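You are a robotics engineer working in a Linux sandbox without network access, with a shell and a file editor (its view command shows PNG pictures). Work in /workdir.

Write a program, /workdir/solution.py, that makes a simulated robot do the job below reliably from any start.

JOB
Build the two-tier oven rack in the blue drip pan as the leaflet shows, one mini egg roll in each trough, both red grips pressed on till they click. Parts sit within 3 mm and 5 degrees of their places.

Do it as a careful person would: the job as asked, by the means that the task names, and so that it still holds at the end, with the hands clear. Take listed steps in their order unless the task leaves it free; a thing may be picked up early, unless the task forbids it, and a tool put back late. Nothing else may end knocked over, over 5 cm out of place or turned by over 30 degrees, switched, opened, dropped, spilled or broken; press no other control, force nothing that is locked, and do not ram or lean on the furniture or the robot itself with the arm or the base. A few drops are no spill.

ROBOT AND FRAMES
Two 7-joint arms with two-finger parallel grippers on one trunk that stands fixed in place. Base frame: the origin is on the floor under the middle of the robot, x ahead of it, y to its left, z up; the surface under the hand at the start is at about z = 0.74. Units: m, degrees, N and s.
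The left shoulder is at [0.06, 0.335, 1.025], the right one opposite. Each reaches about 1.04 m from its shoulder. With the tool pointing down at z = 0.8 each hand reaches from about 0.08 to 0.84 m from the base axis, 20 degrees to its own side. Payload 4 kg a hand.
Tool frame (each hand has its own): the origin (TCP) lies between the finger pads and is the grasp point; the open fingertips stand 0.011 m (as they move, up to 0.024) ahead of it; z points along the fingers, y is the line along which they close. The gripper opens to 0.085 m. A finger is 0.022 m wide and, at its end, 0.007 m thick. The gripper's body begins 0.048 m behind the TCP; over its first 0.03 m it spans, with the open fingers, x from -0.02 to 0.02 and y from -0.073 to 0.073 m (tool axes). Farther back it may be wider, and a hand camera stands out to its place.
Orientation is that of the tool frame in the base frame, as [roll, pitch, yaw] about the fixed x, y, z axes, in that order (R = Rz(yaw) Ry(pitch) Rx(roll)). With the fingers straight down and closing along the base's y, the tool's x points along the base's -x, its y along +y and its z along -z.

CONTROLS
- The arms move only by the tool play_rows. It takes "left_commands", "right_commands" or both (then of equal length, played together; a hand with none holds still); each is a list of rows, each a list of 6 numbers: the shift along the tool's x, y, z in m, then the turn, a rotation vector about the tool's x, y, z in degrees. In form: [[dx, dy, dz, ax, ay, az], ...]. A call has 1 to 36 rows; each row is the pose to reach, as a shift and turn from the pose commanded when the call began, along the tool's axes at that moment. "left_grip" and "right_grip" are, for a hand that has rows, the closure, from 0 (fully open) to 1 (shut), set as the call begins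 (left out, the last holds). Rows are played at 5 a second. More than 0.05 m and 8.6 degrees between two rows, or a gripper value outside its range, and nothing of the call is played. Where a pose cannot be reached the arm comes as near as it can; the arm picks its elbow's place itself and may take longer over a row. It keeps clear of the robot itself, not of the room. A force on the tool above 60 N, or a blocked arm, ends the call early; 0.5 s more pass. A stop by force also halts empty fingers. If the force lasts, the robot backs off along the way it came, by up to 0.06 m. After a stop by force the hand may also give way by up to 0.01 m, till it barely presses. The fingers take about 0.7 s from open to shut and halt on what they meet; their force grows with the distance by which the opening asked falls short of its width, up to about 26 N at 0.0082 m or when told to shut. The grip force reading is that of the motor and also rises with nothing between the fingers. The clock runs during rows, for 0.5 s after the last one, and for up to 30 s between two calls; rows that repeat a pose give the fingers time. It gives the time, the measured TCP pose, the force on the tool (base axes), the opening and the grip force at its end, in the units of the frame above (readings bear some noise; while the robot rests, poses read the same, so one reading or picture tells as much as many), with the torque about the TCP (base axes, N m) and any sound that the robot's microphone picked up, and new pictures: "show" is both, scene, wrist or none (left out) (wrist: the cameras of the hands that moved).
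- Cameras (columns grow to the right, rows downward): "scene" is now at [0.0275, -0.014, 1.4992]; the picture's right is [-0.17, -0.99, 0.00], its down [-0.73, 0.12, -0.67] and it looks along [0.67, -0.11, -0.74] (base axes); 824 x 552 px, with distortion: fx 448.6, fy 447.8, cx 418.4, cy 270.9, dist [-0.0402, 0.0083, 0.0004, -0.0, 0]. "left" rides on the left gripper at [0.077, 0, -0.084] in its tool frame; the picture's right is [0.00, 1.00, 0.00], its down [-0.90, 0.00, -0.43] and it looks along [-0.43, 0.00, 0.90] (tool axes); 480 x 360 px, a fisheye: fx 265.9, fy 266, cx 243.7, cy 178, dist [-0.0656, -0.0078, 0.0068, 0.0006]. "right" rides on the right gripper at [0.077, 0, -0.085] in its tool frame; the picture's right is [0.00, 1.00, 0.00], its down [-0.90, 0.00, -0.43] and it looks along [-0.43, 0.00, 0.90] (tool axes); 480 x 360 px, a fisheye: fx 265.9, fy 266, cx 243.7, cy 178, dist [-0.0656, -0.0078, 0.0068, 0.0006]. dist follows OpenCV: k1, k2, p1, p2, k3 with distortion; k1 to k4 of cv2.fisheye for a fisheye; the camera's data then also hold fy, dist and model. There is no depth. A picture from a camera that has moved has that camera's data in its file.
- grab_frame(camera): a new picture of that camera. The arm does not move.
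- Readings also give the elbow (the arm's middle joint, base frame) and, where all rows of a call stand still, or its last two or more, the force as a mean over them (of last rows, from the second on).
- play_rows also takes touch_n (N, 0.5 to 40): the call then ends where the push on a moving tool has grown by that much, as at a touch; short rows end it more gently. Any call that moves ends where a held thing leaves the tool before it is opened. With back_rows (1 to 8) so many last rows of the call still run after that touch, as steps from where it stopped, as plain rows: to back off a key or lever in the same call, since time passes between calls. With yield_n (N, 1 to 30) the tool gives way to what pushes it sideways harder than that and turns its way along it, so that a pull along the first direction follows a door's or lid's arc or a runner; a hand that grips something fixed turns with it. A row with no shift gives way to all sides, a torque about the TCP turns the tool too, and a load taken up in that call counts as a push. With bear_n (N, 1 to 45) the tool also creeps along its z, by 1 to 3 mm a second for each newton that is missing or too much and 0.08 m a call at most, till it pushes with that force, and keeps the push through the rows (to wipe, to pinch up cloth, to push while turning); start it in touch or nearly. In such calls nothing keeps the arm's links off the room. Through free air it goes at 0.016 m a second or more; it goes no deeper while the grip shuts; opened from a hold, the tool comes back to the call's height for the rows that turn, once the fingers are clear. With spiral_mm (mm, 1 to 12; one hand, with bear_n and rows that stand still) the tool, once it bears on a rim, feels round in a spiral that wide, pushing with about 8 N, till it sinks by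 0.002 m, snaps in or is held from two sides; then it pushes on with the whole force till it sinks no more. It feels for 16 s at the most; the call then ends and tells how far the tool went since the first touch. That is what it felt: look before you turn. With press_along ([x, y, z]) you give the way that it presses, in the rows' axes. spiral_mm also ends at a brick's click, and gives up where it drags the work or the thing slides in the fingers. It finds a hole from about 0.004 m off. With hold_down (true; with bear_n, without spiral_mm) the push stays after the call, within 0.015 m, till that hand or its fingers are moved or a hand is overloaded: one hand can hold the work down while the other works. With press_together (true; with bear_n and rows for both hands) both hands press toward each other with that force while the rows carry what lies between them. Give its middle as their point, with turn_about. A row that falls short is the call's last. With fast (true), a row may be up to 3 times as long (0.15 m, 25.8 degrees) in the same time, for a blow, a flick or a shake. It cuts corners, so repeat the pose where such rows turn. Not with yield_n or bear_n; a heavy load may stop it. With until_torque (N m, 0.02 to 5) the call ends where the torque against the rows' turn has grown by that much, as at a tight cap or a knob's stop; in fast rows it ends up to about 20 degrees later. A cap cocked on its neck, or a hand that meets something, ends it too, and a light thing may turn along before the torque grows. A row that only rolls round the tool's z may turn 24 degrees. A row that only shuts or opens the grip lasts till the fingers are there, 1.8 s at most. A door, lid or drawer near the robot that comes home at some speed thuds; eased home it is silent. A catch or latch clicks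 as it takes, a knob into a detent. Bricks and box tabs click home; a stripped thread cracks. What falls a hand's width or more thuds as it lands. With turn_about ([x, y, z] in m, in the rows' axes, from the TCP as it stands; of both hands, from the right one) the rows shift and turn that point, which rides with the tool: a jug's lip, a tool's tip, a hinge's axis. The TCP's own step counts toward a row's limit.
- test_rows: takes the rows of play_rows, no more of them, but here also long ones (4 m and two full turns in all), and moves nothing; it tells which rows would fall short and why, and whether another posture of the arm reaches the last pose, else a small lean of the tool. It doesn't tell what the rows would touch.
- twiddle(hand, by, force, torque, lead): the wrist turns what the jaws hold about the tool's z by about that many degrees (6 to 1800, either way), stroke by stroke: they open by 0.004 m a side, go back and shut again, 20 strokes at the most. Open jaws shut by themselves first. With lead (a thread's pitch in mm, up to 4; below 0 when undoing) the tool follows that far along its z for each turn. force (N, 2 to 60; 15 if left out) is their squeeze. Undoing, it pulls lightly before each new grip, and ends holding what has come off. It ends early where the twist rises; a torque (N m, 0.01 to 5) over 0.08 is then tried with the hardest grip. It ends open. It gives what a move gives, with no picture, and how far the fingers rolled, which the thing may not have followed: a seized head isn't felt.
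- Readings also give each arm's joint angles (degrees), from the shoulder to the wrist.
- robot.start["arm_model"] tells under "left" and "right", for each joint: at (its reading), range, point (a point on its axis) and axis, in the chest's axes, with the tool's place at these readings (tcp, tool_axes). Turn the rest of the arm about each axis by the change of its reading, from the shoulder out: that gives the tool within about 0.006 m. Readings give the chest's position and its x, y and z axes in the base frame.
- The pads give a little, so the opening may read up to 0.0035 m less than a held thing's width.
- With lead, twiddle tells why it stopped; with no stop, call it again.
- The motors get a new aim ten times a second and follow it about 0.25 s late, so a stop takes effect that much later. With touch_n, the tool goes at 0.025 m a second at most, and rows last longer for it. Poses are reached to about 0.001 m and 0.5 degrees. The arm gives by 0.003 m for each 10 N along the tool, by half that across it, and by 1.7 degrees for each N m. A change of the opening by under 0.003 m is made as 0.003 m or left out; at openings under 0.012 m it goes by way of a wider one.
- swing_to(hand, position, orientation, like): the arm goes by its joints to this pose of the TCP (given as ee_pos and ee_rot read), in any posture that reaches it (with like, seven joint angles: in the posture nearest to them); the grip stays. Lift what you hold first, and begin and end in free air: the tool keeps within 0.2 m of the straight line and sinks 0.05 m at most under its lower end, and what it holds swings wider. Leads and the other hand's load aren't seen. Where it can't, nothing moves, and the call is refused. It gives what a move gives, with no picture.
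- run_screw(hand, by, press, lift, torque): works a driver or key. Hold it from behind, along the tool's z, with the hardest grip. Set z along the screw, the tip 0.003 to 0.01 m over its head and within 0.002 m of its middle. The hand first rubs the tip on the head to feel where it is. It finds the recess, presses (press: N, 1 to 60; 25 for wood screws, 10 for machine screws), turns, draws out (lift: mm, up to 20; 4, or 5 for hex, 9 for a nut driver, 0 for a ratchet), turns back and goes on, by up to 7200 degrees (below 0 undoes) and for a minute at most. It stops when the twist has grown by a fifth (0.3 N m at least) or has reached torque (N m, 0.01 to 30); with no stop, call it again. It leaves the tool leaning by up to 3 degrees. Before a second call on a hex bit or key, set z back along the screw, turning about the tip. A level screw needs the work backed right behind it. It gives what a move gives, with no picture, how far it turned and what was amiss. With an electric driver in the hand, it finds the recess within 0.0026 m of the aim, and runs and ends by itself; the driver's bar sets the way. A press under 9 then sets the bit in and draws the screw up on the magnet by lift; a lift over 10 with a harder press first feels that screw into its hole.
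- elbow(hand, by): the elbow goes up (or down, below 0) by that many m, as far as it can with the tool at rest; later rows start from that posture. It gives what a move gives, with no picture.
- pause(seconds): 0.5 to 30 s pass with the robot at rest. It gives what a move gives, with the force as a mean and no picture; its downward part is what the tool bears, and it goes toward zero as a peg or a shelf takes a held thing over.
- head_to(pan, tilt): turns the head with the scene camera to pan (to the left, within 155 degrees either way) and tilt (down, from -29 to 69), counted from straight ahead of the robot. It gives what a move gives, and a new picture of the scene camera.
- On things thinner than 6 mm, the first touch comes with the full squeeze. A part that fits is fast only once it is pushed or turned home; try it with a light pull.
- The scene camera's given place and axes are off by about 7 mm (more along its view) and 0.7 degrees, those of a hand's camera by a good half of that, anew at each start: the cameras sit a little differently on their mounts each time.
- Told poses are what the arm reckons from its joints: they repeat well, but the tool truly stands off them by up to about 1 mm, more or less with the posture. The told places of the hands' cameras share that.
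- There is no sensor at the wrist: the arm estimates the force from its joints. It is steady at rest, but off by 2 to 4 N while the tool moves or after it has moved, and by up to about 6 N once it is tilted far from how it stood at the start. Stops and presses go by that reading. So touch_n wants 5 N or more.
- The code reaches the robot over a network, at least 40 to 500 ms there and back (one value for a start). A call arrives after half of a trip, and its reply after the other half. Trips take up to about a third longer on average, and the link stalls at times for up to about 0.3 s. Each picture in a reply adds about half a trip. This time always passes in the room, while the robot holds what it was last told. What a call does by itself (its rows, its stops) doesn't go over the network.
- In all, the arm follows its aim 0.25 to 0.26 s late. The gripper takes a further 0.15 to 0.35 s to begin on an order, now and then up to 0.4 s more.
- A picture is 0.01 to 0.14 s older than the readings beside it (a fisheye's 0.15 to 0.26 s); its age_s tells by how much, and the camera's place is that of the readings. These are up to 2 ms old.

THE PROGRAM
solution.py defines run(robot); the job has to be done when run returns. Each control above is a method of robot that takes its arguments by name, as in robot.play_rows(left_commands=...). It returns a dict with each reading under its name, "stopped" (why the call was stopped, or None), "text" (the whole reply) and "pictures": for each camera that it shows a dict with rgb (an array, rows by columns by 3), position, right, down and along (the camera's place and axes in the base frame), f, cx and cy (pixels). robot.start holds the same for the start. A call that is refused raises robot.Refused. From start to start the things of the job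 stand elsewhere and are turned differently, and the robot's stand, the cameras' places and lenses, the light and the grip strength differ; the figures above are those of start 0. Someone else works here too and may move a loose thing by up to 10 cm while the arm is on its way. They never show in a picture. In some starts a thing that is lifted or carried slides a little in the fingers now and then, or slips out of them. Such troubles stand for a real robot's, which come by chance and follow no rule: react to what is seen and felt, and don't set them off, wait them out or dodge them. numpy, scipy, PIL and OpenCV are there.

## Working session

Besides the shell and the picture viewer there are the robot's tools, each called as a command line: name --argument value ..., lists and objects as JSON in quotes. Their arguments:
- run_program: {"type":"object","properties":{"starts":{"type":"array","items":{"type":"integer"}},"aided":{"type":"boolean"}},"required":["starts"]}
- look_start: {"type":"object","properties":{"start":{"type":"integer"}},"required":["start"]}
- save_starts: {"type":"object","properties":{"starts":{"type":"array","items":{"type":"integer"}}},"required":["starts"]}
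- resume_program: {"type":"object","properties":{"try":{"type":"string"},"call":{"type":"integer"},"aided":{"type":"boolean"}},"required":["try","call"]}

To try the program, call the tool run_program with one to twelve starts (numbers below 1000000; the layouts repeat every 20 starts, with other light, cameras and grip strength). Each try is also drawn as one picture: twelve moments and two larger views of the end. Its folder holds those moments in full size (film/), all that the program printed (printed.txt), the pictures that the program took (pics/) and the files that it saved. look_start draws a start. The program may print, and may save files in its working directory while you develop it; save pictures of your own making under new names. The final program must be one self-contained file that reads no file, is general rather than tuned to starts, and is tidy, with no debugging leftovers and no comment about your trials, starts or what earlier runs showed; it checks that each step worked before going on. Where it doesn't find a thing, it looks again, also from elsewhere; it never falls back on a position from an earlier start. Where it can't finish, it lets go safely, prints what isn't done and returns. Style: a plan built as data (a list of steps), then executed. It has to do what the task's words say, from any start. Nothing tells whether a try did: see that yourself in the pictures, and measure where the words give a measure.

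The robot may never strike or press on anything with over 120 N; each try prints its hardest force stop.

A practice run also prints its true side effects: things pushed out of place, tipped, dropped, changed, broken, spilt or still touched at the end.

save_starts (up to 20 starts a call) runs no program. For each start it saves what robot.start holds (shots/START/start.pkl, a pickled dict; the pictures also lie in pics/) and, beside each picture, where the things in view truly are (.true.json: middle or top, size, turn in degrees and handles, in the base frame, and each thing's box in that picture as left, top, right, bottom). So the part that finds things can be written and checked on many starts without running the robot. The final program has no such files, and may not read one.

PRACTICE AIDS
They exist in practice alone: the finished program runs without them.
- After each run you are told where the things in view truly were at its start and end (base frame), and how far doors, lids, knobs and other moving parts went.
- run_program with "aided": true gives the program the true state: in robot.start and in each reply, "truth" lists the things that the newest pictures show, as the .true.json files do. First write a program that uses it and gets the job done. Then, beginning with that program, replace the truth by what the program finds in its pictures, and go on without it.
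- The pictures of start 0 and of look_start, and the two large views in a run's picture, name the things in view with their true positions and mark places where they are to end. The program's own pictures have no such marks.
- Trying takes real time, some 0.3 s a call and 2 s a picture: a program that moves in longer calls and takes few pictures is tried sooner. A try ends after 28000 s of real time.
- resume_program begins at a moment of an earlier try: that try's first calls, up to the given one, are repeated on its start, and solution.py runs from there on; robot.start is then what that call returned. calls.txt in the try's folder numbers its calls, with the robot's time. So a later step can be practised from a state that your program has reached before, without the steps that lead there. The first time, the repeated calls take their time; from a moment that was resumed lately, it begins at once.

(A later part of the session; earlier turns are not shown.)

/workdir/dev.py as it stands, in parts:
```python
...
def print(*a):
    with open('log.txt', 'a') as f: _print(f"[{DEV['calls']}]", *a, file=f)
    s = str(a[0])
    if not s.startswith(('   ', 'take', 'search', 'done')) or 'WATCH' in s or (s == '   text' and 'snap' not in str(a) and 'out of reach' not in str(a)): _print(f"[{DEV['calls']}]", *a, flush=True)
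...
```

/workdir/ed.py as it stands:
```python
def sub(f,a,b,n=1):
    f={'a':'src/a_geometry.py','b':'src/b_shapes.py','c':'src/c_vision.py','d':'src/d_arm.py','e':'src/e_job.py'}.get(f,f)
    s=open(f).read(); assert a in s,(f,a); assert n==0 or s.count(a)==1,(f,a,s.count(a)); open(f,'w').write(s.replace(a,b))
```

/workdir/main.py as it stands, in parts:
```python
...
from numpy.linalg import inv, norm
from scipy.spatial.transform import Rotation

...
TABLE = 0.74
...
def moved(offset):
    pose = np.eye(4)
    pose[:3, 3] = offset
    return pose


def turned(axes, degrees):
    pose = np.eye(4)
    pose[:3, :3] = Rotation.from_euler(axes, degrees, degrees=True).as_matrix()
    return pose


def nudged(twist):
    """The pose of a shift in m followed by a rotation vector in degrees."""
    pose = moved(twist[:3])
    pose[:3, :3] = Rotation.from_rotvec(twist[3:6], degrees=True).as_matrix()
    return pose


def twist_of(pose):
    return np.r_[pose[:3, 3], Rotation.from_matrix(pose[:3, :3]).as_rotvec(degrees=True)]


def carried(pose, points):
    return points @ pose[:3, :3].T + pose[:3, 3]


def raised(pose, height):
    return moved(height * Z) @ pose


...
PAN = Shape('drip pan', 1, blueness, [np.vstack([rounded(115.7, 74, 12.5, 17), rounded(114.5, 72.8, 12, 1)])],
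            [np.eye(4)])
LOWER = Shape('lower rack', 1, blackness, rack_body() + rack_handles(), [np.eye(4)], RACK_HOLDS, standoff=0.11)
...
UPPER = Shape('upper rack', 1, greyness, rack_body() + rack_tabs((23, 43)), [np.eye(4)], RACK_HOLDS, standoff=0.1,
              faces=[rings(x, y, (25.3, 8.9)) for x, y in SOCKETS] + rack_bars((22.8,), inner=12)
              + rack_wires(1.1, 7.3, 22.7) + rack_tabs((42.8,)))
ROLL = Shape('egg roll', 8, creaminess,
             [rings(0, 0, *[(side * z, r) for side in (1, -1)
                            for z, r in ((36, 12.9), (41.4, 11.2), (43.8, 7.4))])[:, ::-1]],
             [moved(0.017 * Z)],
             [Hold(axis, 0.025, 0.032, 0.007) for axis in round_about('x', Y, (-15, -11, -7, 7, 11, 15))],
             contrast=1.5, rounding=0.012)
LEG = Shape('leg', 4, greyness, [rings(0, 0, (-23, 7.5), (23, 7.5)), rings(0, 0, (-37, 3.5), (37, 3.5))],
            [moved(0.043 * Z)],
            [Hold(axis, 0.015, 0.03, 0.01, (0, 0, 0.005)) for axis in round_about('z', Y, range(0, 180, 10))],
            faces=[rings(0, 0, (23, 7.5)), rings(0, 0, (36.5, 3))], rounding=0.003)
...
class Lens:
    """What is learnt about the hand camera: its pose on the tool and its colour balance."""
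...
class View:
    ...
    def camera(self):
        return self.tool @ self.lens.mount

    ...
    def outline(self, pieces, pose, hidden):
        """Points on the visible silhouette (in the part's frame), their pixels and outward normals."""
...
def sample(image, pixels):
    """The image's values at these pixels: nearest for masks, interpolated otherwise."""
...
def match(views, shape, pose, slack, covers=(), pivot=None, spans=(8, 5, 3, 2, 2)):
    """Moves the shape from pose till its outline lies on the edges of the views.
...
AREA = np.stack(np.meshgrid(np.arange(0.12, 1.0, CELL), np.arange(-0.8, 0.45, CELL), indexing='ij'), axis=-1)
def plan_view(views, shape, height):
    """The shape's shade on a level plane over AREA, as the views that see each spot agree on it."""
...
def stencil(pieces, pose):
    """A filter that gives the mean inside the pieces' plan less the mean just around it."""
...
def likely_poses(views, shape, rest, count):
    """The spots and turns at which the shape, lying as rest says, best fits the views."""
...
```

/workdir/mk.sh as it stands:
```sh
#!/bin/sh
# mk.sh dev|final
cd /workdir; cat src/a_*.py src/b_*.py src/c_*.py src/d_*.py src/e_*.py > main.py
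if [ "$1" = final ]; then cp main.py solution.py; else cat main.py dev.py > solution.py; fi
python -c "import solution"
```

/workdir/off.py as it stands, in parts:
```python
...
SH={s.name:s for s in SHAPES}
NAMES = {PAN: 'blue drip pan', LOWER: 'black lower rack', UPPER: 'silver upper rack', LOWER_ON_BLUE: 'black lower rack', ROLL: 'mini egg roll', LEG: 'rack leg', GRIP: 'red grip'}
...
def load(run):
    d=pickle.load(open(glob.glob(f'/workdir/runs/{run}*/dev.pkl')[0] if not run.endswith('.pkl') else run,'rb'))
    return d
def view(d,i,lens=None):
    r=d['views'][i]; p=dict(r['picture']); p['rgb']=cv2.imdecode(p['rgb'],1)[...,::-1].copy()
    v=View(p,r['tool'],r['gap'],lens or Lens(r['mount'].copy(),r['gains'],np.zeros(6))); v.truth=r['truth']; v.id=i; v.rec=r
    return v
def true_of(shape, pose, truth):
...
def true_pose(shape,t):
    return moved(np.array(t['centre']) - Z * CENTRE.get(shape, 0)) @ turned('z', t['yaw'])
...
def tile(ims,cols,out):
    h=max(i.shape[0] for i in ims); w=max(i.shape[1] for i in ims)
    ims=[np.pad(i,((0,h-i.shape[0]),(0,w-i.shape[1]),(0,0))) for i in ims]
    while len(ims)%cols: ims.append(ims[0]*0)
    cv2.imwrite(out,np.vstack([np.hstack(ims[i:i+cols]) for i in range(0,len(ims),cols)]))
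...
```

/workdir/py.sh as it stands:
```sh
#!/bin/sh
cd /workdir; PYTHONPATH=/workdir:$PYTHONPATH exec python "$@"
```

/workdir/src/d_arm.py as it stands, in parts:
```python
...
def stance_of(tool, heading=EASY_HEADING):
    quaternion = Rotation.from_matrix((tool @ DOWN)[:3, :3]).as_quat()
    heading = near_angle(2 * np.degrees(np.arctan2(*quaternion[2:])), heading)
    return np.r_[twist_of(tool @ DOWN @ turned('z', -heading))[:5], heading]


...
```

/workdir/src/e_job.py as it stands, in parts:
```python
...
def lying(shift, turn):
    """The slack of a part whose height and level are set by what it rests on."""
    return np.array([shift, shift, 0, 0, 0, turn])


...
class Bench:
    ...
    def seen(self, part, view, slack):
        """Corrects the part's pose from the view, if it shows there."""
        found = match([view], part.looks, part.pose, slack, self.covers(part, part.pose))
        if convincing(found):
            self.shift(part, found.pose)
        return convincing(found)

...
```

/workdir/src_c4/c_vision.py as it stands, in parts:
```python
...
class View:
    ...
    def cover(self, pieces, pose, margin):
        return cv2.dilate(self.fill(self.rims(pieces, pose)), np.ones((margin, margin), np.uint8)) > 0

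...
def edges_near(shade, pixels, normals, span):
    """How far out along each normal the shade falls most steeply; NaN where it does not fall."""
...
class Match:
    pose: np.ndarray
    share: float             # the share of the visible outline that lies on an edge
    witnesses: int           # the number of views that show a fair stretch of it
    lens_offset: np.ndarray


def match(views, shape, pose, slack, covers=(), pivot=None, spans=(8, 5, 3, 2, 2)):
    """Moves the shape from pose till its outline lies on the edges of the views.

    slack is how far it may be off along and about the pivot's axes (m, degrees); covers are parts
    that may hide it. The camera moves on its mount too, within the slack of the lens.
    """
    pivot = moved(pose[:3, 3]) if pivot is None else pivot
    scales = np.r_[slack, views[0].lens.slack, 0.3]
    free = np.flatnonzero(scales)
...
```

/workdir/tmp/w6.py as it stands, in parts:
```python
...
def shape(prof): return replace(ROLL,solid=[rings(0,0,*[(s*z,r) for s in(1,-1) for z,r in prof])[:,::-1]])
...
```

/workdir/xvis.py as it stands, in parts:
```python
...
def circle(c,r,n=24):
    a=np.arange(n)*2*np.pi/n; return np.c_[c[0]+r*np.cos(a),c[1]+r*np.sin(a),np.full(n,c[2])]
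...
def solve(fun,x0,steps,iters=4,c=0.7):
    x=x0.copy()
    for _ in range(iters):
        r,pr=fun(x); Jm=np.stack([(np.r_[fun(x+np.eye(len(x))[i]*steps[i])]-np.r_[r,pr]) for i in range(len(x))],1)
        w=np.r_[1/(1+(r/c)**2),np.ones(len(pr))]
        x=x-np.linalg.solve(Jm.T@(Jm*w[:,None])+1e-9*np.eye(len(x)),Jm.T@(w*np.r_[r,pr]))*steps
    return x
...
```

View /workdir/tmp/a.png

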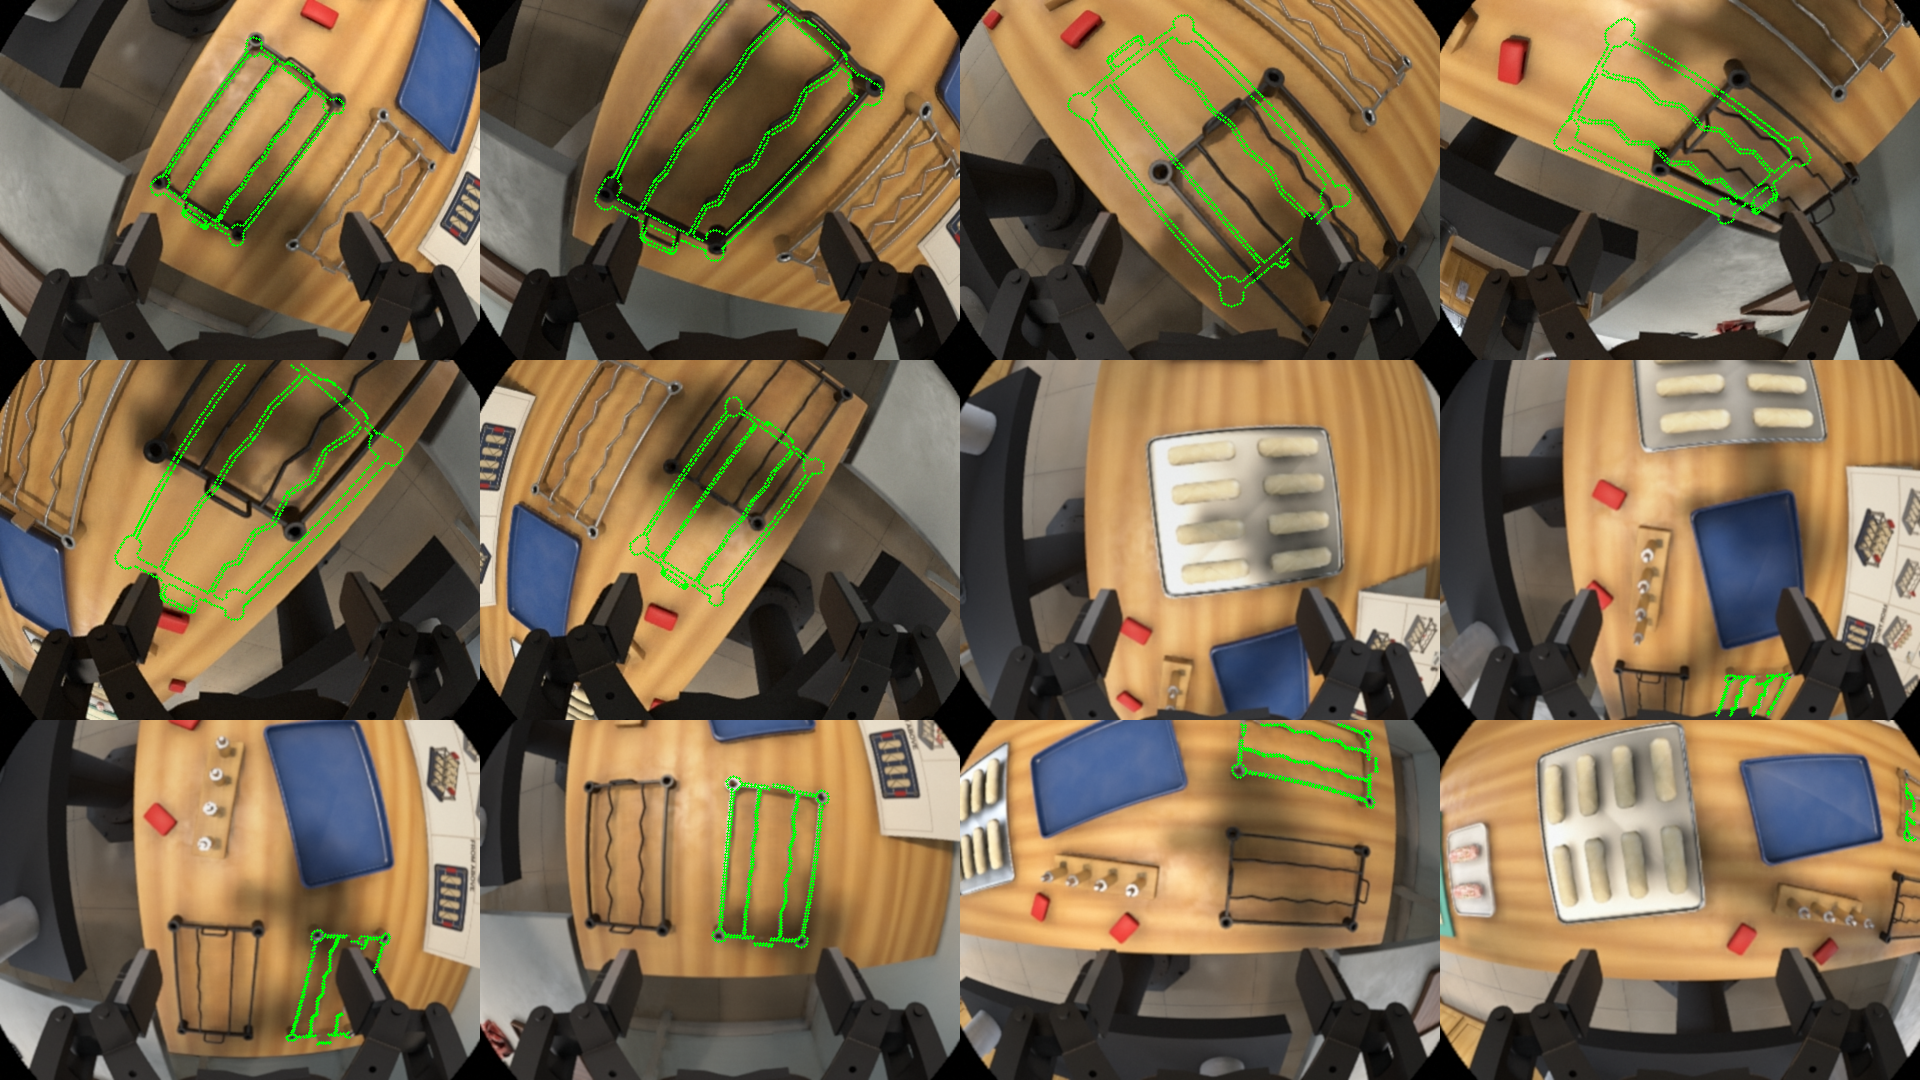

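```bash
cd /workdir; cat > tmp/x1.py <<'E'
from off import *
import os
# collect calibrated survey sets
S=[]
for f in sorted(glob.glob('runs/0[12]*/dev.pkl')):
    run=f.split('/')[1]
    if run[:3] not in ('016','019','021','025','026','027'): continue
    d=load(run); seen=set()
    for c in d['cases']:
        if c['shape']=='upper rack' and len(c['views'])>=6 and tuple(c['views']) not in seen and c['views'][0]<70:
            seen.add(tuple(c['views'])); S.append((run,c['views'],c['mount'],c['gains']))
print([(r,len(v)) for r,v,_,_ in S]); pickle.dump(S,open('tmp/sets.pkl','wb'))
E
./py.sh tmp/x1.py; cat > tmp/x2.py <<'E'
from off import *
S=pickle.load(open('tmp/sets.pkl','rb'))
def cands(views, shape, rest, count):
    pieces = shape.faces or shape.solid
    points = carried(rest, np.vstack(pieces))
    plan = plan_view(views, shape, np.median(points[:, 2]))
    radius = norm(points[:, :2], axis=1).max()
    yaws = np.linspace(0, 180, int(radius / 0.002), endpoint=False)
    girth = cv2.distanceTransform(np.uint8(stencil(pieces, rest) > 0), cv2.DIST_L2, 3).max()
    plan = cv2.morphologyEx(cv2.GaussianBlur(plan, (0, 0), 0.7), cv2.MORPH_TOPHAT, np.ones((2 * int(girth) + 7,) * 2))
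    fits = np.stack([cv2.filter2D(plan, -1, stencil(pieces, turned('z', yaw) @ rest)) for yaw in yaws])
    best = fits.max(axis=0)
    for _ in range(count):
        spot = np.unravel_index(best.argmax(), best.shape)
        yield moved([*AREA[spot], 0]) @ turned('z', yaws[fits[(slice(None), *spot)].argmax()]) @ rest, best[spot]
        best[norm(AREA - AREA[spot], axis=2) < min(radius, 0.03)] = -1
for run,ids,mount,gains in S:
    if run[:3] in('025','019') : continue
    d=load(run); lens=Lens(mount,gains,np.zeros(6)); vs=[view(d,i,lens) for i in ids]; truth=[t for v in vs for t in v.truth]
    o=[]
    for pose,b in cands(vs,LEG,raised(LEG.rests[0],TABLE),12):
        m=match(vs,LEG,pose,lying(.01,0)); e=true_of(LEG,m.pose,truth); ok=norm(e[0])<4
        o.append(('T' if ok else 'f')+'%2d/%2d'%(b*100,m.share*100))
    print(run,len(ids),*o)
E
./py.sh tmp/x2.py
```

```text
[('016_start1', 6), ('021_start0', 6), ('021_start2', 6), ('021_start3', 6), ('021_start4', 6), ('025_start0', 6), ('025_start1', 6), ('025_start4', 6), ('025_start5', 6), ('026_start0', 6), ('026_start2', 6), ('026_start4', 6), ('026_start5', 6), ('027_start0', 6), ('027_start0', 11), ('027_start2', 6), ('027_start4', 6), ('027_start5', 6)]
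016_start1 6 f44/61 f34/32 T32/98 T30/95 T30/84 T30/98 f26/33 f24/41 f22/33 f22/39 f21/44 f21/ 5
021_start0 6 T34/69 T33/73 T32/76 T30/72 f24/31 f22/32 f20/20 f19/30 f19/ 0 T18/73 f17/35 T17/76
021_start2 6 T35/97 T31/83 T30/92 f29/48 T28/95 f26/85 f26/61 f25/42 f24/35 f24/57 f21/19 f21/20
021_start3 6 f35/ 0 f32/ 0 T31/98 T31/91 f30/41 T28/83 T27/97 f22/ 0 f20/39 f18/39 f18/36 f17/ 0
021_start4 6 T36/96 T35/98 T32/95 T31/98 f27/33 f26/83 f20/29 f19/28 f19/ 0 T19/96 f18/32 f18/75
026_start0 6 T34/90 T34/87 T33/94 T30/91 f24/33 f22/32 f19/ 0 f19/32 f19/35 f18/38 T18/91 f18/31
026_start2 6 T36/96 T31/81 T31/94 f29/47 T27/98 f25/63 f24/100 f24/72 f23/ 0 f23/45 f21/63 f20/23
026_start4 6 T36/85 T36/93 T34/97 T31/97 f28/83 f26/33 f23/ 0 f22/ 0 f21/100 f20/33 T19/97 f19/32
026_start5 6 T37/95 T32/95 T31/95 T28/87 f28/55 f23/31 f20/24 f20/ 0 f19/34 f19/21 T19/93 f18/32
027_start0 6 T34/69 T34/64 T32/69 T30/73 f24/29 f23/33 f21/34 f19/31 f19/29 T19/69 f17/ 0 f17/33
027_start0 11 T32/67 T32/69 T32/68 T28/66 f27/ 0 f22/33 T19/64 f17/22 f17/ 0 T16/69 T15/73 T15/67
027_start2 6 T36/97 T30/83 f30/45 T29/93 f28/61 T27/97 f26/100 f25/55 f24/54 f23/50 f22/ 0 f22/55
027_start4 6 T36/95 T36/97 T35/97 T31/97 f29/71 f26/32 f22/80 f20/32 T20/96 f19/31 f19/ 0 f19/36
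027_start5 6 T35/92 T31/92 T31/96 T28/88 f22/32 f21/66 f21/25 f20/19 f19/36 f19/30 f19/27 T18/90
```

```bash
cd /workdir; cat > tmp/x3.py <<'E'
from off import *
S=pickle.load(open('tmp/sets.pkl','rb'))
for run,ids,mount,gains in S:
    if run not in('026_start0','027_start0','027_start2','027_start4','021_start3') or (run=='027_start0' and len(ids)==6): continue
    d=load(run); lens=Lens(mount,gains,np.zeros(6)); vs=[view(d,i,lens) for i in ids]; truth=[t for v in vs for t in v.truth]
    print(run)
    for sh in (PAN,LOWER):
        p=true_pose(sh,[t for t in truth if t['name']==NAMES[sh]][0]); o=[]
        for v in vs:
            m=match([v],sh,p,lying(.005,2))
            if m.witnesses and len(v.outline(sh.solid,p,v.blind)[0])>60: e=true_of(sh,m.pose,truth); o.append('h%d(%.1f %.1f|%.1f)'%(stance_of(v.tool)[5],*e[0][:2],e[1]))
        print('  ',sh.name,*o)
E
./py.sh tmp/x3.py
```

```text
021_start3
   drip pan h-90(-0.1 -1.4|-0.1) h-90(0.1 0.0|0.2) h-90(1.1 -0.2|0.1) h-180(0.1 -0.7|0.1) h-180(-0.6 -0.8|0.2)
   lower rack h-90(-1.0 -1.1|-0.6) h-90(0.1 -0.5|-0.6) h-90(0.6 -0.4|-0.7) h-180(-0.3 -0.6|-0.5) h-180(-1.2 -2.1|-0.3)
026_start0
   drip pan h-89(2.7 -3.7|0.1) h-89(0.8 -1.1|0.1) h-89(-0.8 -1.8|-0.0) h-180(-0.8 -1.1|0.1) h-180(1.4 -1.4|-0.1)
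   lower rack h-89(1.4 -4.6|0.4) h-89(0.6 -2.7|0.5) h-89(-0.4 -3.0|0.4) h-180(0.4 -2.2|0.5) h-180(2.6 -3.1|0.5)
027_start0
   drip pan h-89(3.9 -2.7|0.3) h-89(1.0 -0.2|0.2) h-89(-1.3 -0.5|0.2) h-180(-0.9 0.1|0.3) h-180(2.6 -0.9|0.1) h-180(4.7 -3.8|0.1) h-150(1.3 1.0|0.1) h-179(0.4 -1.2|0.1) h-150(-4.1 -0.8|0.1)
   lower rack h-89(3.2 -4.2|0.6) h-89(1.4 -2.3|0.8) h-89(-0.5 -3.3|0.7) h-180(1.5 -2.0|0.8) h-180(5.1 -3.0|0.8) h-150(3.6 -1.8|0.8) h-179(2.5 -3.7|0.8) h-149(-1.1 -1.5|0.8) h-150(-1.1 -4.2|0.5)
027_start2
   drip pan h-89(-0.9 0.1|-0.3) h-89(-0.5 0.1|-0.2) h-179(-0.7 -0.1|-0.0) h-179(-0.0 -1.0|-0.2)
   lower rack h-89(0.2 0.5|0.0) h-89(-0.4 0.7|-0.3) h-89(-0.2 0.2|-0.3) h-179(-0.3 0.5|-0.3) h-179(0.3 0.5|-0.3)
027_start4
   drip pan h-90(0.7 -3.3|0.6) h-89(0.1 0.5|0.3) h-90(0.0 -0.6|0.4) h-179(-0.3 -0.3|0.4) h-179(0.5 -1.0|0.4)
   lower rack h-89(0.6 -0.6|0.1) h-90(0.5 -0.3|0.2) h-90(0.2 -0.4|0.1) h-179(1.0 -0.3|0.3) h-179(0.6 -2.4|-0.2)
```

```bash
cd /workdir; cat > tmp/ed4.py <<'E'
from ed import sub
s=open('src/c_vision.py').read()
a=s.index("def match("); b=s.index("CELL = ")
s=s[:a]+'''DRIFT = 0.8                  # how far, in px, views from different postures of the arm disagree


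def match(views, shape, pose, slack, covers=(), pivot=None, spans=(8, 5, 3, 2, 2)):
    """Moves the shape from pose till its outline lies on the edges of the views.

    slack is how far it may be off along and about the pivot's axes (m, degrees); covers are parts
    that may hide it. The camera moves on its mount too, within the slack of the lens.
    """
    pivot = moved(pose[:3, 3]) if pivot is None else pivot
    scales = np.r_[slack, views[0].lens.slack]
    free = np.flatnonzero(scales)
    drift = DRIFT * (len(views) > 1)
    shades = [view.shade(shape) for view in views]
    hidden = [view.blind | view.cover([carried(part.pose, piece) for part in covers for piece in part.shape.solid],
                                      np.eye(4), 5) for view in views]

    def unpack(state):
        values = np.zeros(len(scales))
        values[free] = state[:len(free)] * scales[free]
        return pivot @ nudged(values[:6]) @ inv(pivot) @ pose, nudged(values[6:])

    def misses(state):
        guess, offset = unpack(state)
        return in_picture @ state[len(free):] + np.concatenate([
            ((view.pixels(carried(inv(view.camera @ offset) @ guess, points)) - edges) * normals).sum(axis=1)
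            for view, (points, edges, normals) in zip(views, pairs)])

    state = np.zeros(len(free) + 1 + 2 * len(views))     # the poses, the outline's swell, each view's drift
    unit = np.eye(len(state))
    for span in spans:
        guess, offset = unpack(state)
        pairs, visible = [], 0
        for view, shade, mask, shift in zip(views, shades, hidden, drift * state[len(free) + 1:].reshape(-1, 2)):
            points, pixels, normals = view.outline(shape.faces or shape.solid,
                                                   view.camera @ inv(view.camera @ offset) @ guess, mask)
            out = edges_near(shade, pixels + shift, normals, span)
            hit = ~np.isnan(out)
            pairs.append((points[hit], (pixels + shift + out[:, None] * normals)[hit], normals[hit]))
            visible += len(points)
        in_picture = np.insert(drift * block_diag(*[normals for _, _, normals in pairs]), 0, 0.3, axis=1)
        for _ in range(3):
            miss = misses(state)
            slopes = np.column_stack([*[(misses(state + 1e-3 * step) - miss) / 1e-3 for step in unit[:len(free)]],
                                      in_picture])
            weights = 1 / (1 + (miss / max(0.6, span / 4)) ** 2)
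            state -= np.linalg.solve(slopes.T @ (slopes * weights[:, None]) + unit, slopes.T @ (weights * miss) + state)
    hits = np.split(abs(misses(state)) < 1.2, np.cumsum([len(points) for points, _, _ in pairs]))
    counts = np.array([part.sum() for part in hits])
    return Match(*unpack(state), counts.sum() / max(visible, 1), (counts >= 8).sum())


'''+s[b:]
open('src/c_vision.py','w').write(s)
sub('c','''    pose: np.ndarray
    share: float             # the share of the visible outline that lies on an edge
    witnesses: int           # the number of views that show a fair stretch of it
    lens_offset: np.ndarray
''','''    pose: np.ndarray
    lens_offset: np.ndarray
    share: float             # the share of the visible outline that lies on an edge
    witnesses: int           # the number of views that show a fair stretch of it
''')
sub('a','from scipy.spatial','from scipy.linalg import block_diag\nfrom scipy.spatial')
E
./py.sh tmp/ed4.py; ./mk.sh dev; cat > tmp/x4.py <<'E'
from off import *
for run in ('021_start0','025_start0','026_start0','027_start0','021_start2','026_start2','027_start2','021_start4','026_start4','027_start4','021_start3','016_start1'):
    d=load(run); c=[c for c in d['cases'] if 'spans' in c['k']][0]; o=[]
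    for D in (0,.8):
        main.DRIFT=D; lens=Lens(c['mount'].copy(),c['gains']); vs=[view(d,i,lens) for i in c['views']]
        m=match(vs,LOWER,c['pose'],c['slack'],**c['k']); lens.mount=lens.mount@m.lens_offset; lens.slack=np.zeros(6)
        E=[]
        for k in d['cases']:
            if len(k['views'])==1 and k['pivot'] is None and k['shape'] in('egg roll','leg','drip pan') and len(E)<14:
                v=view(d,k['views'][0],lens); sh=SH[k['shape']]; f=match([v],sh,k['pose'],k['slack']); e=true_of(sh,f.pose,v.truth)
                if e and f.share>.6 and norm(e[0])<5: E.append(e[0][:2])
        o.append(str(twist_of(m.lens_offset)*[1e3,1e3,1e3,1,1,1])+' %.2f rms %.2f'%(m.share,np.sqrt(np.mean(np.square(E))*2)))
    print(run,*o)
E
./py.sh tmp/x4.py
```

```text
021_start0 [-2.14 -2.96  0.29  0.24 -0.04 -0.23] 0.97 rms 1.66 [-2.09 -2.31  0.28  0.36 -0.1   0.19] 0.98 rms 1.50
025_start0 [-1.97 -3.17  0.26  0.19 -0.05 -0.23] 0.97 rms 1.05 [-2.22 -2.25  0.31  0.36 -0.03  0.11] 0.98 rms 1.19
026_start0 [-1.58 -3.56  0.43  0.08 -0.18  0.  ] 0.97 rms 1.87 [-2.29 -2.06  0.47  0.37 -0.03  0.09] 0.98 rms 2.15
027_start0 [-1.73 -3.34  0.25  0.17 -0.13 -0.24] 0.97 rms 1.57 [-2.11 -1.99  0.28  0.44 -0.11  0.19] 0.98 rms 1.24
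021_start2 [ 0.84  1.44 -7.71 -0.09  0.24 -0.05] 0.98 rms 0.78 [ 1.13  1.33 -7.73 -0.14  0.16  0.02] 0.97 rms 0.81
026_start2 [ 1.35  2.29 -7.62  0.07  0.12  0.02] 0.98 rms 0.69 [ 1.08  1.67 -7.64 -0.1   0.18 -0.01] 0.98 rms 0.69
027_start2 [ 1.42  2.14 -7.51  0.05  0.1  -0.02] 0.98 rms 0.89 [ 1.3   1.44 -7.56 -0.13  0.12  0.06] 0.98 rms 0.82
021_start4 [-1.21 -0.86  6.74 -0.18  0.16 -0.09] 0.92 rms 0.68 [-0.95 -0.87  6.73 -0.22  0.08  0.07] 0.92 rms 0.63
026_start4 [-1.5  -1.16  6.83 -0.27  0.25 -0.33] 0.92 rms 0.46 [-1.16 -0.73  6.84 -0.21  0.11  0.04] 0.92 rms 0.55
027_start4 [-1.17 -0.99  6.67 -0.21  0.11 -0.14] 0.92 rms 0.70 [-1.22 -0.63  6.68 -0.16  0.09  0.09] 0.92 rms 0.59
021_start3 [-0.52 -1.67 -8.18  0.09  0.41 -0.01] 0.97 rms 0.69 [-0.77 -1.25 -8.17  0.16  0.47 -0.06] 0.97 rms 0.63
016_start1 [ 0.44  2.04  3.13 -0.13  0.21  0.14] 0.99 rms 1.16 [ 0.18  1.92  3.13 -0.18  0.25  0.2 ] 0.99 rms 1.21
```

```bash
cd /workdir; cat > tmp/x5.py <<'E'
from off import *
S=pickle.load(open('tmp/sets.pkl','rb'))
def inner(vs,sh,pose):
    L=[v.shade(sh)[v.cover(sh.faces or sh.solid,pose,1)&~v.blind,0] for v in vs]; L=np.concatenate(L); return np.median(L) if len(L) else 0
for run,ids,mount,gains in S:
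    if run not in('027_start0','027_start2','027_start4','027_start5','021_start3','016_start1'): continue
    d=load(run); c=[c for c in d['cases'] if 'spans' in c['k'] and c['out'][1]>.8][0]; lens=Lens(c['mount'].copy(),c['gains'])
    m=match([view(d,i,lens) for i in c['views']],LOWER,c['pose'],c['slack'],**c['k']); lens=Lens(c['mount']@m.lens_offset,gains,np.zeros(6))
    vs=[view(d,i,lens) for i in ids]; truth=[t for v in vs for t in v.truth]; t0=time.time()
    for sh in (UPPER,ROLL,LEG):
        T=[];F=[]
        for pose in likely_poses(vs,sh,raised(sh.rests[0],TABLE),3*sh.count+2):
            m=match(vs,sh,pose,lying(.01,10)); e=true_of(sh,m.pose,truth); (T if norm(e[0])<5 else F).append((m.share,m.witnesses,inner(vs,sh,m.pose) if m.share>.5 else 0))
        print(run,len(ids),sh.name,'T',len(T),'min %.2f inner %.2f'%(min(T)[0],min(t[2] for t in T)),'F',*['%.2f/%d/%.2f'%f for f in sorted(F)[::-1][:4]])
    print(time.time()-t0)
E
./py.sh tmp/x5.py
```

```text
016_start1 6 upper rack T 1 min 0.90 inner 0.50 F 0.52/4/0.20 0.52/4/0.26 0.52/4/0.20 0.27/4/0.00
016_start1 6 egg roll T 8 min 0.92 inner 0.26 F 0.93/1/0.15 0.80/1/0.15 0.78/1/0.10 0.76/3/0.30
016_start1 6 leg T 4 min 0.84 inner 0.60 F 0.67/1/0.48 0.50/1/0.00 0.47/1/0.00 0.42/0/0.00
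8.608831405639648
021_start3 6 upper rack T 1 min 0.94 inner 0.50 F 0.55/5/0.24 0.47/4/0.00 0.44/5/0.00 0.33/5/0.00
021_start3 6 egg roll T 8 min 0.91 inner 0.31 F 1.00/1/0.15 1.00/1/0.15 0.75/1/0.18 0.69/3/0.31
021_start3 6 leg T 4 min 0.84 inner 0.58 F 0.45/0/0.00 0.44/1/0.00 0.38/1/0.00 0.37/1/0.00
8.39247727394104
027_start0 6 upper rack T 1 min 0.96 inner 0.45 F 0.57/4/0.24 0.50/5/0.00 0.35/5/0.00 0.32/5/0.00
027_start0 6 egg roll T 8 min 0.92 inner 0.25 F 0.97/1/0.16 0.93/1/0.20 0.87/1/0.14 0.81/1/0.12
027_start0 6 leg T 7 min 0.90 inner 0.60 F 0.36/1/0.00 0.34/1/0.00 0.33/0/0.00 0.33/1/0.00
8.750831604003906
027_start0 11 upper rack T 1 min 0.96 inner 0.50 F 0.55/8/0.27 0.54/9/0.19 0.47/8/0.00 0.34/9/0.00
027_start0 11 egg roll T 8 min 0.91 inner 0.24 F 0.94/2/0.16 0.85/2/0.18 0.71/2/0.09 0.71/2/0.11
027_start0 11 leg T 10 min 0.93 inner 0.56 F 0.34/1/0.00 0.00/0/0.00 0.00/0/0.00 0.00/0/0.00
15.85171389579773
027_start2 6 upper rack T 1 min 0.94 inner 0.51 F 0.58/5/0.30 0.51/5/0.14 0.47/4/0.00 0.30/5/0.00
027_start2 6 egg roll T 8 min 0.88 inner 0.25 F 0.93/1/0.09 0.92/1/0.11 0.92/1/0.10 0.82/1/0.07
027_start2 6 leg T 5 min 0.85 inner 0.57 F 1.00/0/1.14 0.68/1/0.72 0.61/1/0.83 0.58/1/0.81
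9.150709629058838
027_start4 6 upper rack T 1 min 0.96 inner 0.50 F 0.61/4/0.34 0.52/5/0.20 0.28/5/0.00 0.28/5/0.00
027_start4 6 egg roll T 8 min 0.93 inner 0.20 F 1.00/1/0.17 0.93/1/0.15 0.86/1/0.10 0.83/1/0.13
027_start4 6 leg T 6 min 0.95 inner 0.61 F 0.80/0/0.55 0.71/0/0.54 0.39/1/0.00 0.35/1/0.00
8.524097204208374
027_start5 6 upper rack T 1 min 0.92 inner 0.50 F 0.54/5/0.33 0.51/5/0.26 0.46/5/0.00 0.33/5/0.00
027_start5 6 egg roll T 8 min 0.91 inner 0.33 F 0.93/1/0.17 0.90/1/0.15 0.72/4/0.37 0.68/2/0.32
027_start5 6 leg T 4 min 0.89 inner 0.58 F 0.67/1/0.91 0.37/0/0.00 0.36/1/0.00 0.34/1/0.00
8.696912050247192
```

```bash
cd /workdir; cat > tmp/x6.py <<'E'
from off import *
S=pickle.load(open('tmp/sets.pkl','rb')); ims=[]
def col(vs,pose):
    L=np.vstack([(v.picture['rgb']*v.lens.gains)[v.cover(ROLL.solid,pose,1)&~v.blind] for v in vs]); r,g,b=L.T
    return np.median((g-b)/(r+1)),np.median((r-g)/(r+1)),np.median((2*g-r-b)/(r+1))
for run,ids,mount,gains in S:
    if run not in('027_start0','027_start2','027_start4','027_start5','021_start3','016_start1'): continue
    d=load(run); lens=Lens(mount,gains,np.zeros(6)); vs=[view(d,i,lens) for i in ids]; truth=[t for v in vs for t in v.truth]; T=[];F=[]
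    for c in d['cases']:
        if c['shape']=='egg roll' and c['views']==ids and c['out'][1]>.65:
            p=c['out'][0]; e=true_of(ROLL,p,truth); (T if norm(e[0])<5 else F).append(col(vs,p)+(p[0,3],p[1,3]))
    print(run,np.min(T,0)[:3],np.max(T,0)[:3],*np.array(F)[:4])
E
./py.sh tmp/x6.py; grep -n -E "grip" runs/027_start0/log.txt | cut -c1-190 | sed -n 5,40p
```

```text
016_start1 [0.08 0.02 0.05] [0.09 0.04 0.06] [-0.02  0.14 -0.15  0.5   0.41] [-0.01  0.13 -0.11  0.5   0.45] [-0.01  0.14 -0.14  0.57  0.4 ] [0.09 0.03 0.05 0.42 0.01]
021_start3 [0.09 0.03 0.05] [0.1  0.05 0.06] [-0.    0.12 -0.1   0.4   0.45] [-0.01  0.14 -0.15  0.4   0.41] [ 0.01  0.14 -0.11  0.47  0.44] [-0.    0.15 -0.15  0.47  0.4 ]
027_start0 [0.08 0.01 0.06] [0.1  0.03 0.07] [-0.02  0.12 -0.13  0.5   0.45] [-0.    0.12 -0.12  0.57  0.45] [-0.02  0.09 -0.11  0.5   0.43] [-0.01  0.1  -0.09  0.57  0.42]
027_start0 [0.08 0.01 0.06] [0.09 0.03 0.06] [-0.01  0.13 -0.14  0.5   0.45] [ 0.    0.13 -0.12  0.57  0.46] [-0.02  0.09 -0.08  0.5   0.43] [-0.01  0.09 -0.08  0.57  0.43]
027_start2 [0.08 0.02 0.05] [0.09 0.04 0.07] [-0.05  0.11 -0.16  0.35  0.41] [-0.04  0.11 -0.16  0.42  0.42] [-0.04  0.1  -0.15  0.42  0.45] [-0.03  0.1  -0.14  0.42  0.39]
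027_start4 [0.07 0.01 0.06] [0.09 0.03 0.07] [-0.02  0.12 -0.14  0.55  0.45] [-0.01  0.12 -0.13  0.62  0.45] [0.08 0.02 0.06 0.49 0.22] [-0.03  0.09 -0.11  0.55  0.43]
027_start5 [0.1  0.03 0.06] [0.11 0.04 0.07] [0.09 0.03 0.06 0.48 0.23] [ 0.01  0.15 -0.13  0.57  0.45] [ 0.01  0.15 -0.15  0.5   0.45] [0.1  0.03 0.06 0.66 0.1 ]
33:[139] search red grip 2 missing 0 [420.6  -29.21 748.  ]
37:[149] search red grip 2 missing 0 [420.36 -29.01 748.  ]
46:[188] search red grip 2 missing 0 [420.56 -29.02 748.  ]
150:[367]    fit red grip  1.00/1 moved 2.0 0.5 -
151:[367] take red grip cost 3.7 [   0.43   -0.02    0.77  -25.94   15.07 -120.15] -> [  0.49  -0.45   0.76  60.    -0.   -90.  ]
152:[369]    fit red grip  1.00/1 moved 0.3 0.0 -
155:[378] take red grip cost 0.0 [   0.49   -0.43    0.77    0.      0.   -180.  ] -> [   0.6    -0.05    0.88   -0.      0.   -166.08]
156:[380]    fit red grip  1.00/1 moved 1.1 0.5 -
158:[386]    load red grip - gap 15.2 F 25.8
159:[386]    fit red grip held 0.92/1 moved 1.3 0.2 -
164:[394]    fit red grip  1.00/1 moved 1.0 0.2 -
165:[394] done: red grip on to the tab at -100 mm
166:[397]    fit red grip  1.00/1 moved 2.1 0.4 (0.6 -0.2 0.0|-0.3 t90)
167:[397] take red grip cost 3.8 [   0.4    -0.17    0.77  -21.12   21.31 -135.26] -> [  0.49  -0.45   0.76  60.     0.   -90.  ]
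168:[399]    fit red grip  1.00/1 moved 0.3 0.5 (0.5 -0.5 0.0|0.3 t90)
171:[409] take red grip cost 0.0 [   0.49   -0.43    0.77    0.      0.   -180.  ] -> [   0.65   -0.25    0.88   -0.      0.   -166.31]
172:[412]    fit red grip  1.00/1 moved 1.3 0.3 (-0.0 -1.0 0.0|0.3 t180)
174:[418]    load red grip (0.9 -1.0 0.0|0.5 t180) gap 15.6 F 25.9
175:[418]    fit red grip held 0.87/1 moved 1.4 0.6 (0.0 -1.4 -1.1|0.5 t180)
178:[423]    load red grip (-0.5 -1.0 -1.1|0.6 t179) gap 15.6 F 25.9
179:[423]    fit red grip held 0.87/1 moved 0.3 1.0 (-0.7 -1.0 -1.4|0.6 t179)
182:[428]    load red grip (-0.0 -1.2 -1.5|0.1 t178) gap 15.6 F 26.0
183:[428]    fit red grip held 0.84/1 moved 0.1 0.6 (0.0 -1.2 -1.6|0.2 t178)
186:[433]    load red grip (-0.1 -1.7 -1.3|-0.3 t177) gap 15.2 F 25.7
187:[433]    fit red grip held 0.92/1 moved 0.4 1.5 (-0.2 -1.8 -1.7|-0.2 t177)
190:[438]    load red grip (-0.3 -1.7 -2.3|-0.1 t176) gap 15.2 F 26.0
191:[438]    fit red grip held 0.92/1 moved 0.3 1.0 (-0.0 -1.7 -2.1|-0.1 t176)
194:[443]    load red grip (0.2 -1.3 -1.7|-0.2 t175) gap 15.2 F 26.1
195:[443]    fit red grip held 0.89/1 moved 0.2 0.6 (0.0 -1.3 -1.9|-0.2 t175)
198:[448]    load red grip (0.0 -1.6 -2.0|-0.1 t175) gap 15.2 F 26.1
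199:[448]    fit red grip held 0.97/1 moved 0.0 0.3 (0.1 -1.7 -2.0|-0.1 t175)
202:[453] SLID red grip (-0.5 -1.4 -2.7|-0.1 t174) in tool [-1.11  1.22  2.56]
203:[453]    load red grip (-0.5 -1.4 -2.7|-0.1 t174) gap 15.2 F 25.4
204:[453]    fit red grip held 0.92/1 moved 0.0 0.3 (-0.6 -1.4 -2.7|-0.1 t174)
207:[458] SLID red grip (0.1 -1.6 -2.9|-0.0 t174) in tool [-0.55  1.58  2.84]
208:[458]    load red grip (0.1 -1.6 -2.9|-0.0 t174) gap 15.2 F 25.5
```

```bash
cd /workdir; cat > tmp/x7.py <<'E'
from off import *
ims=[]
for run in ('027_start0','027_start4','027_start5','021_start0','021_start2','021_start3','021_start4','016_start1'):
    d=load(run); prev=None
    for c in d['cases']:
        if c['shape']=='red grip' and len(c['views'])==1 and c['pivot'] is None:
            v=view(d,c['views'][0]); p=c['out'][0]
            if abs(v.gap-.03)<.001 and p[2,2]>.9 or p[2,3]>.8 or abs(norm(v.camera[:3,3]-p[:3,3])-.17)>.005: continue
            toward=(v.camera[:3,3]-p[:3,3])@p[:3,2]/norm(v.camera[:3,3]-p[:3,3])
            if toward>0: p=p@turned('y',180)
            slot=np.array([(0,y,-.014) for y in np.linspace(-.009,.009,7)]); P=[slot,slot+.0048*X,slot-.0048*X]
            px=[v.pixels(carried(inv(v.camera)@p,q)) for q in P]; red=v.picture['rgb'][...,0].astype(np.float32)
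            lv=[np.median(sample(red,q[None])) for q in px]; cx,cy=px[0][3].astype(int); sc=4
            im=cv2.resize(v.picture['rgb'][cy-45:cy+35,cx-45:cx+45,::-1],None,fx=sc,fy=sc,interpolation=cv2.INTER_CUBIC)
            for q in np.vstack([a[[0,6]] for a in px]): cv2.circle(im,tuple(((q-(cx-45,cy-45)+.5)*sc).astype(int)),1,(0,255,0),-1)
            cv2.putText(im,'%s %d t%.2f r%.2f'%(run[1:3]+'_'+run[-1],v.id,toward,lv[0]/min(lv[1:])),(3,18),0,.6,(255,255,255),1); ims.append(im)
tile(ims[:15],5,'tmp/a.png')
E
./py.sh tmp/x7.py
```

```text
(no output)
```

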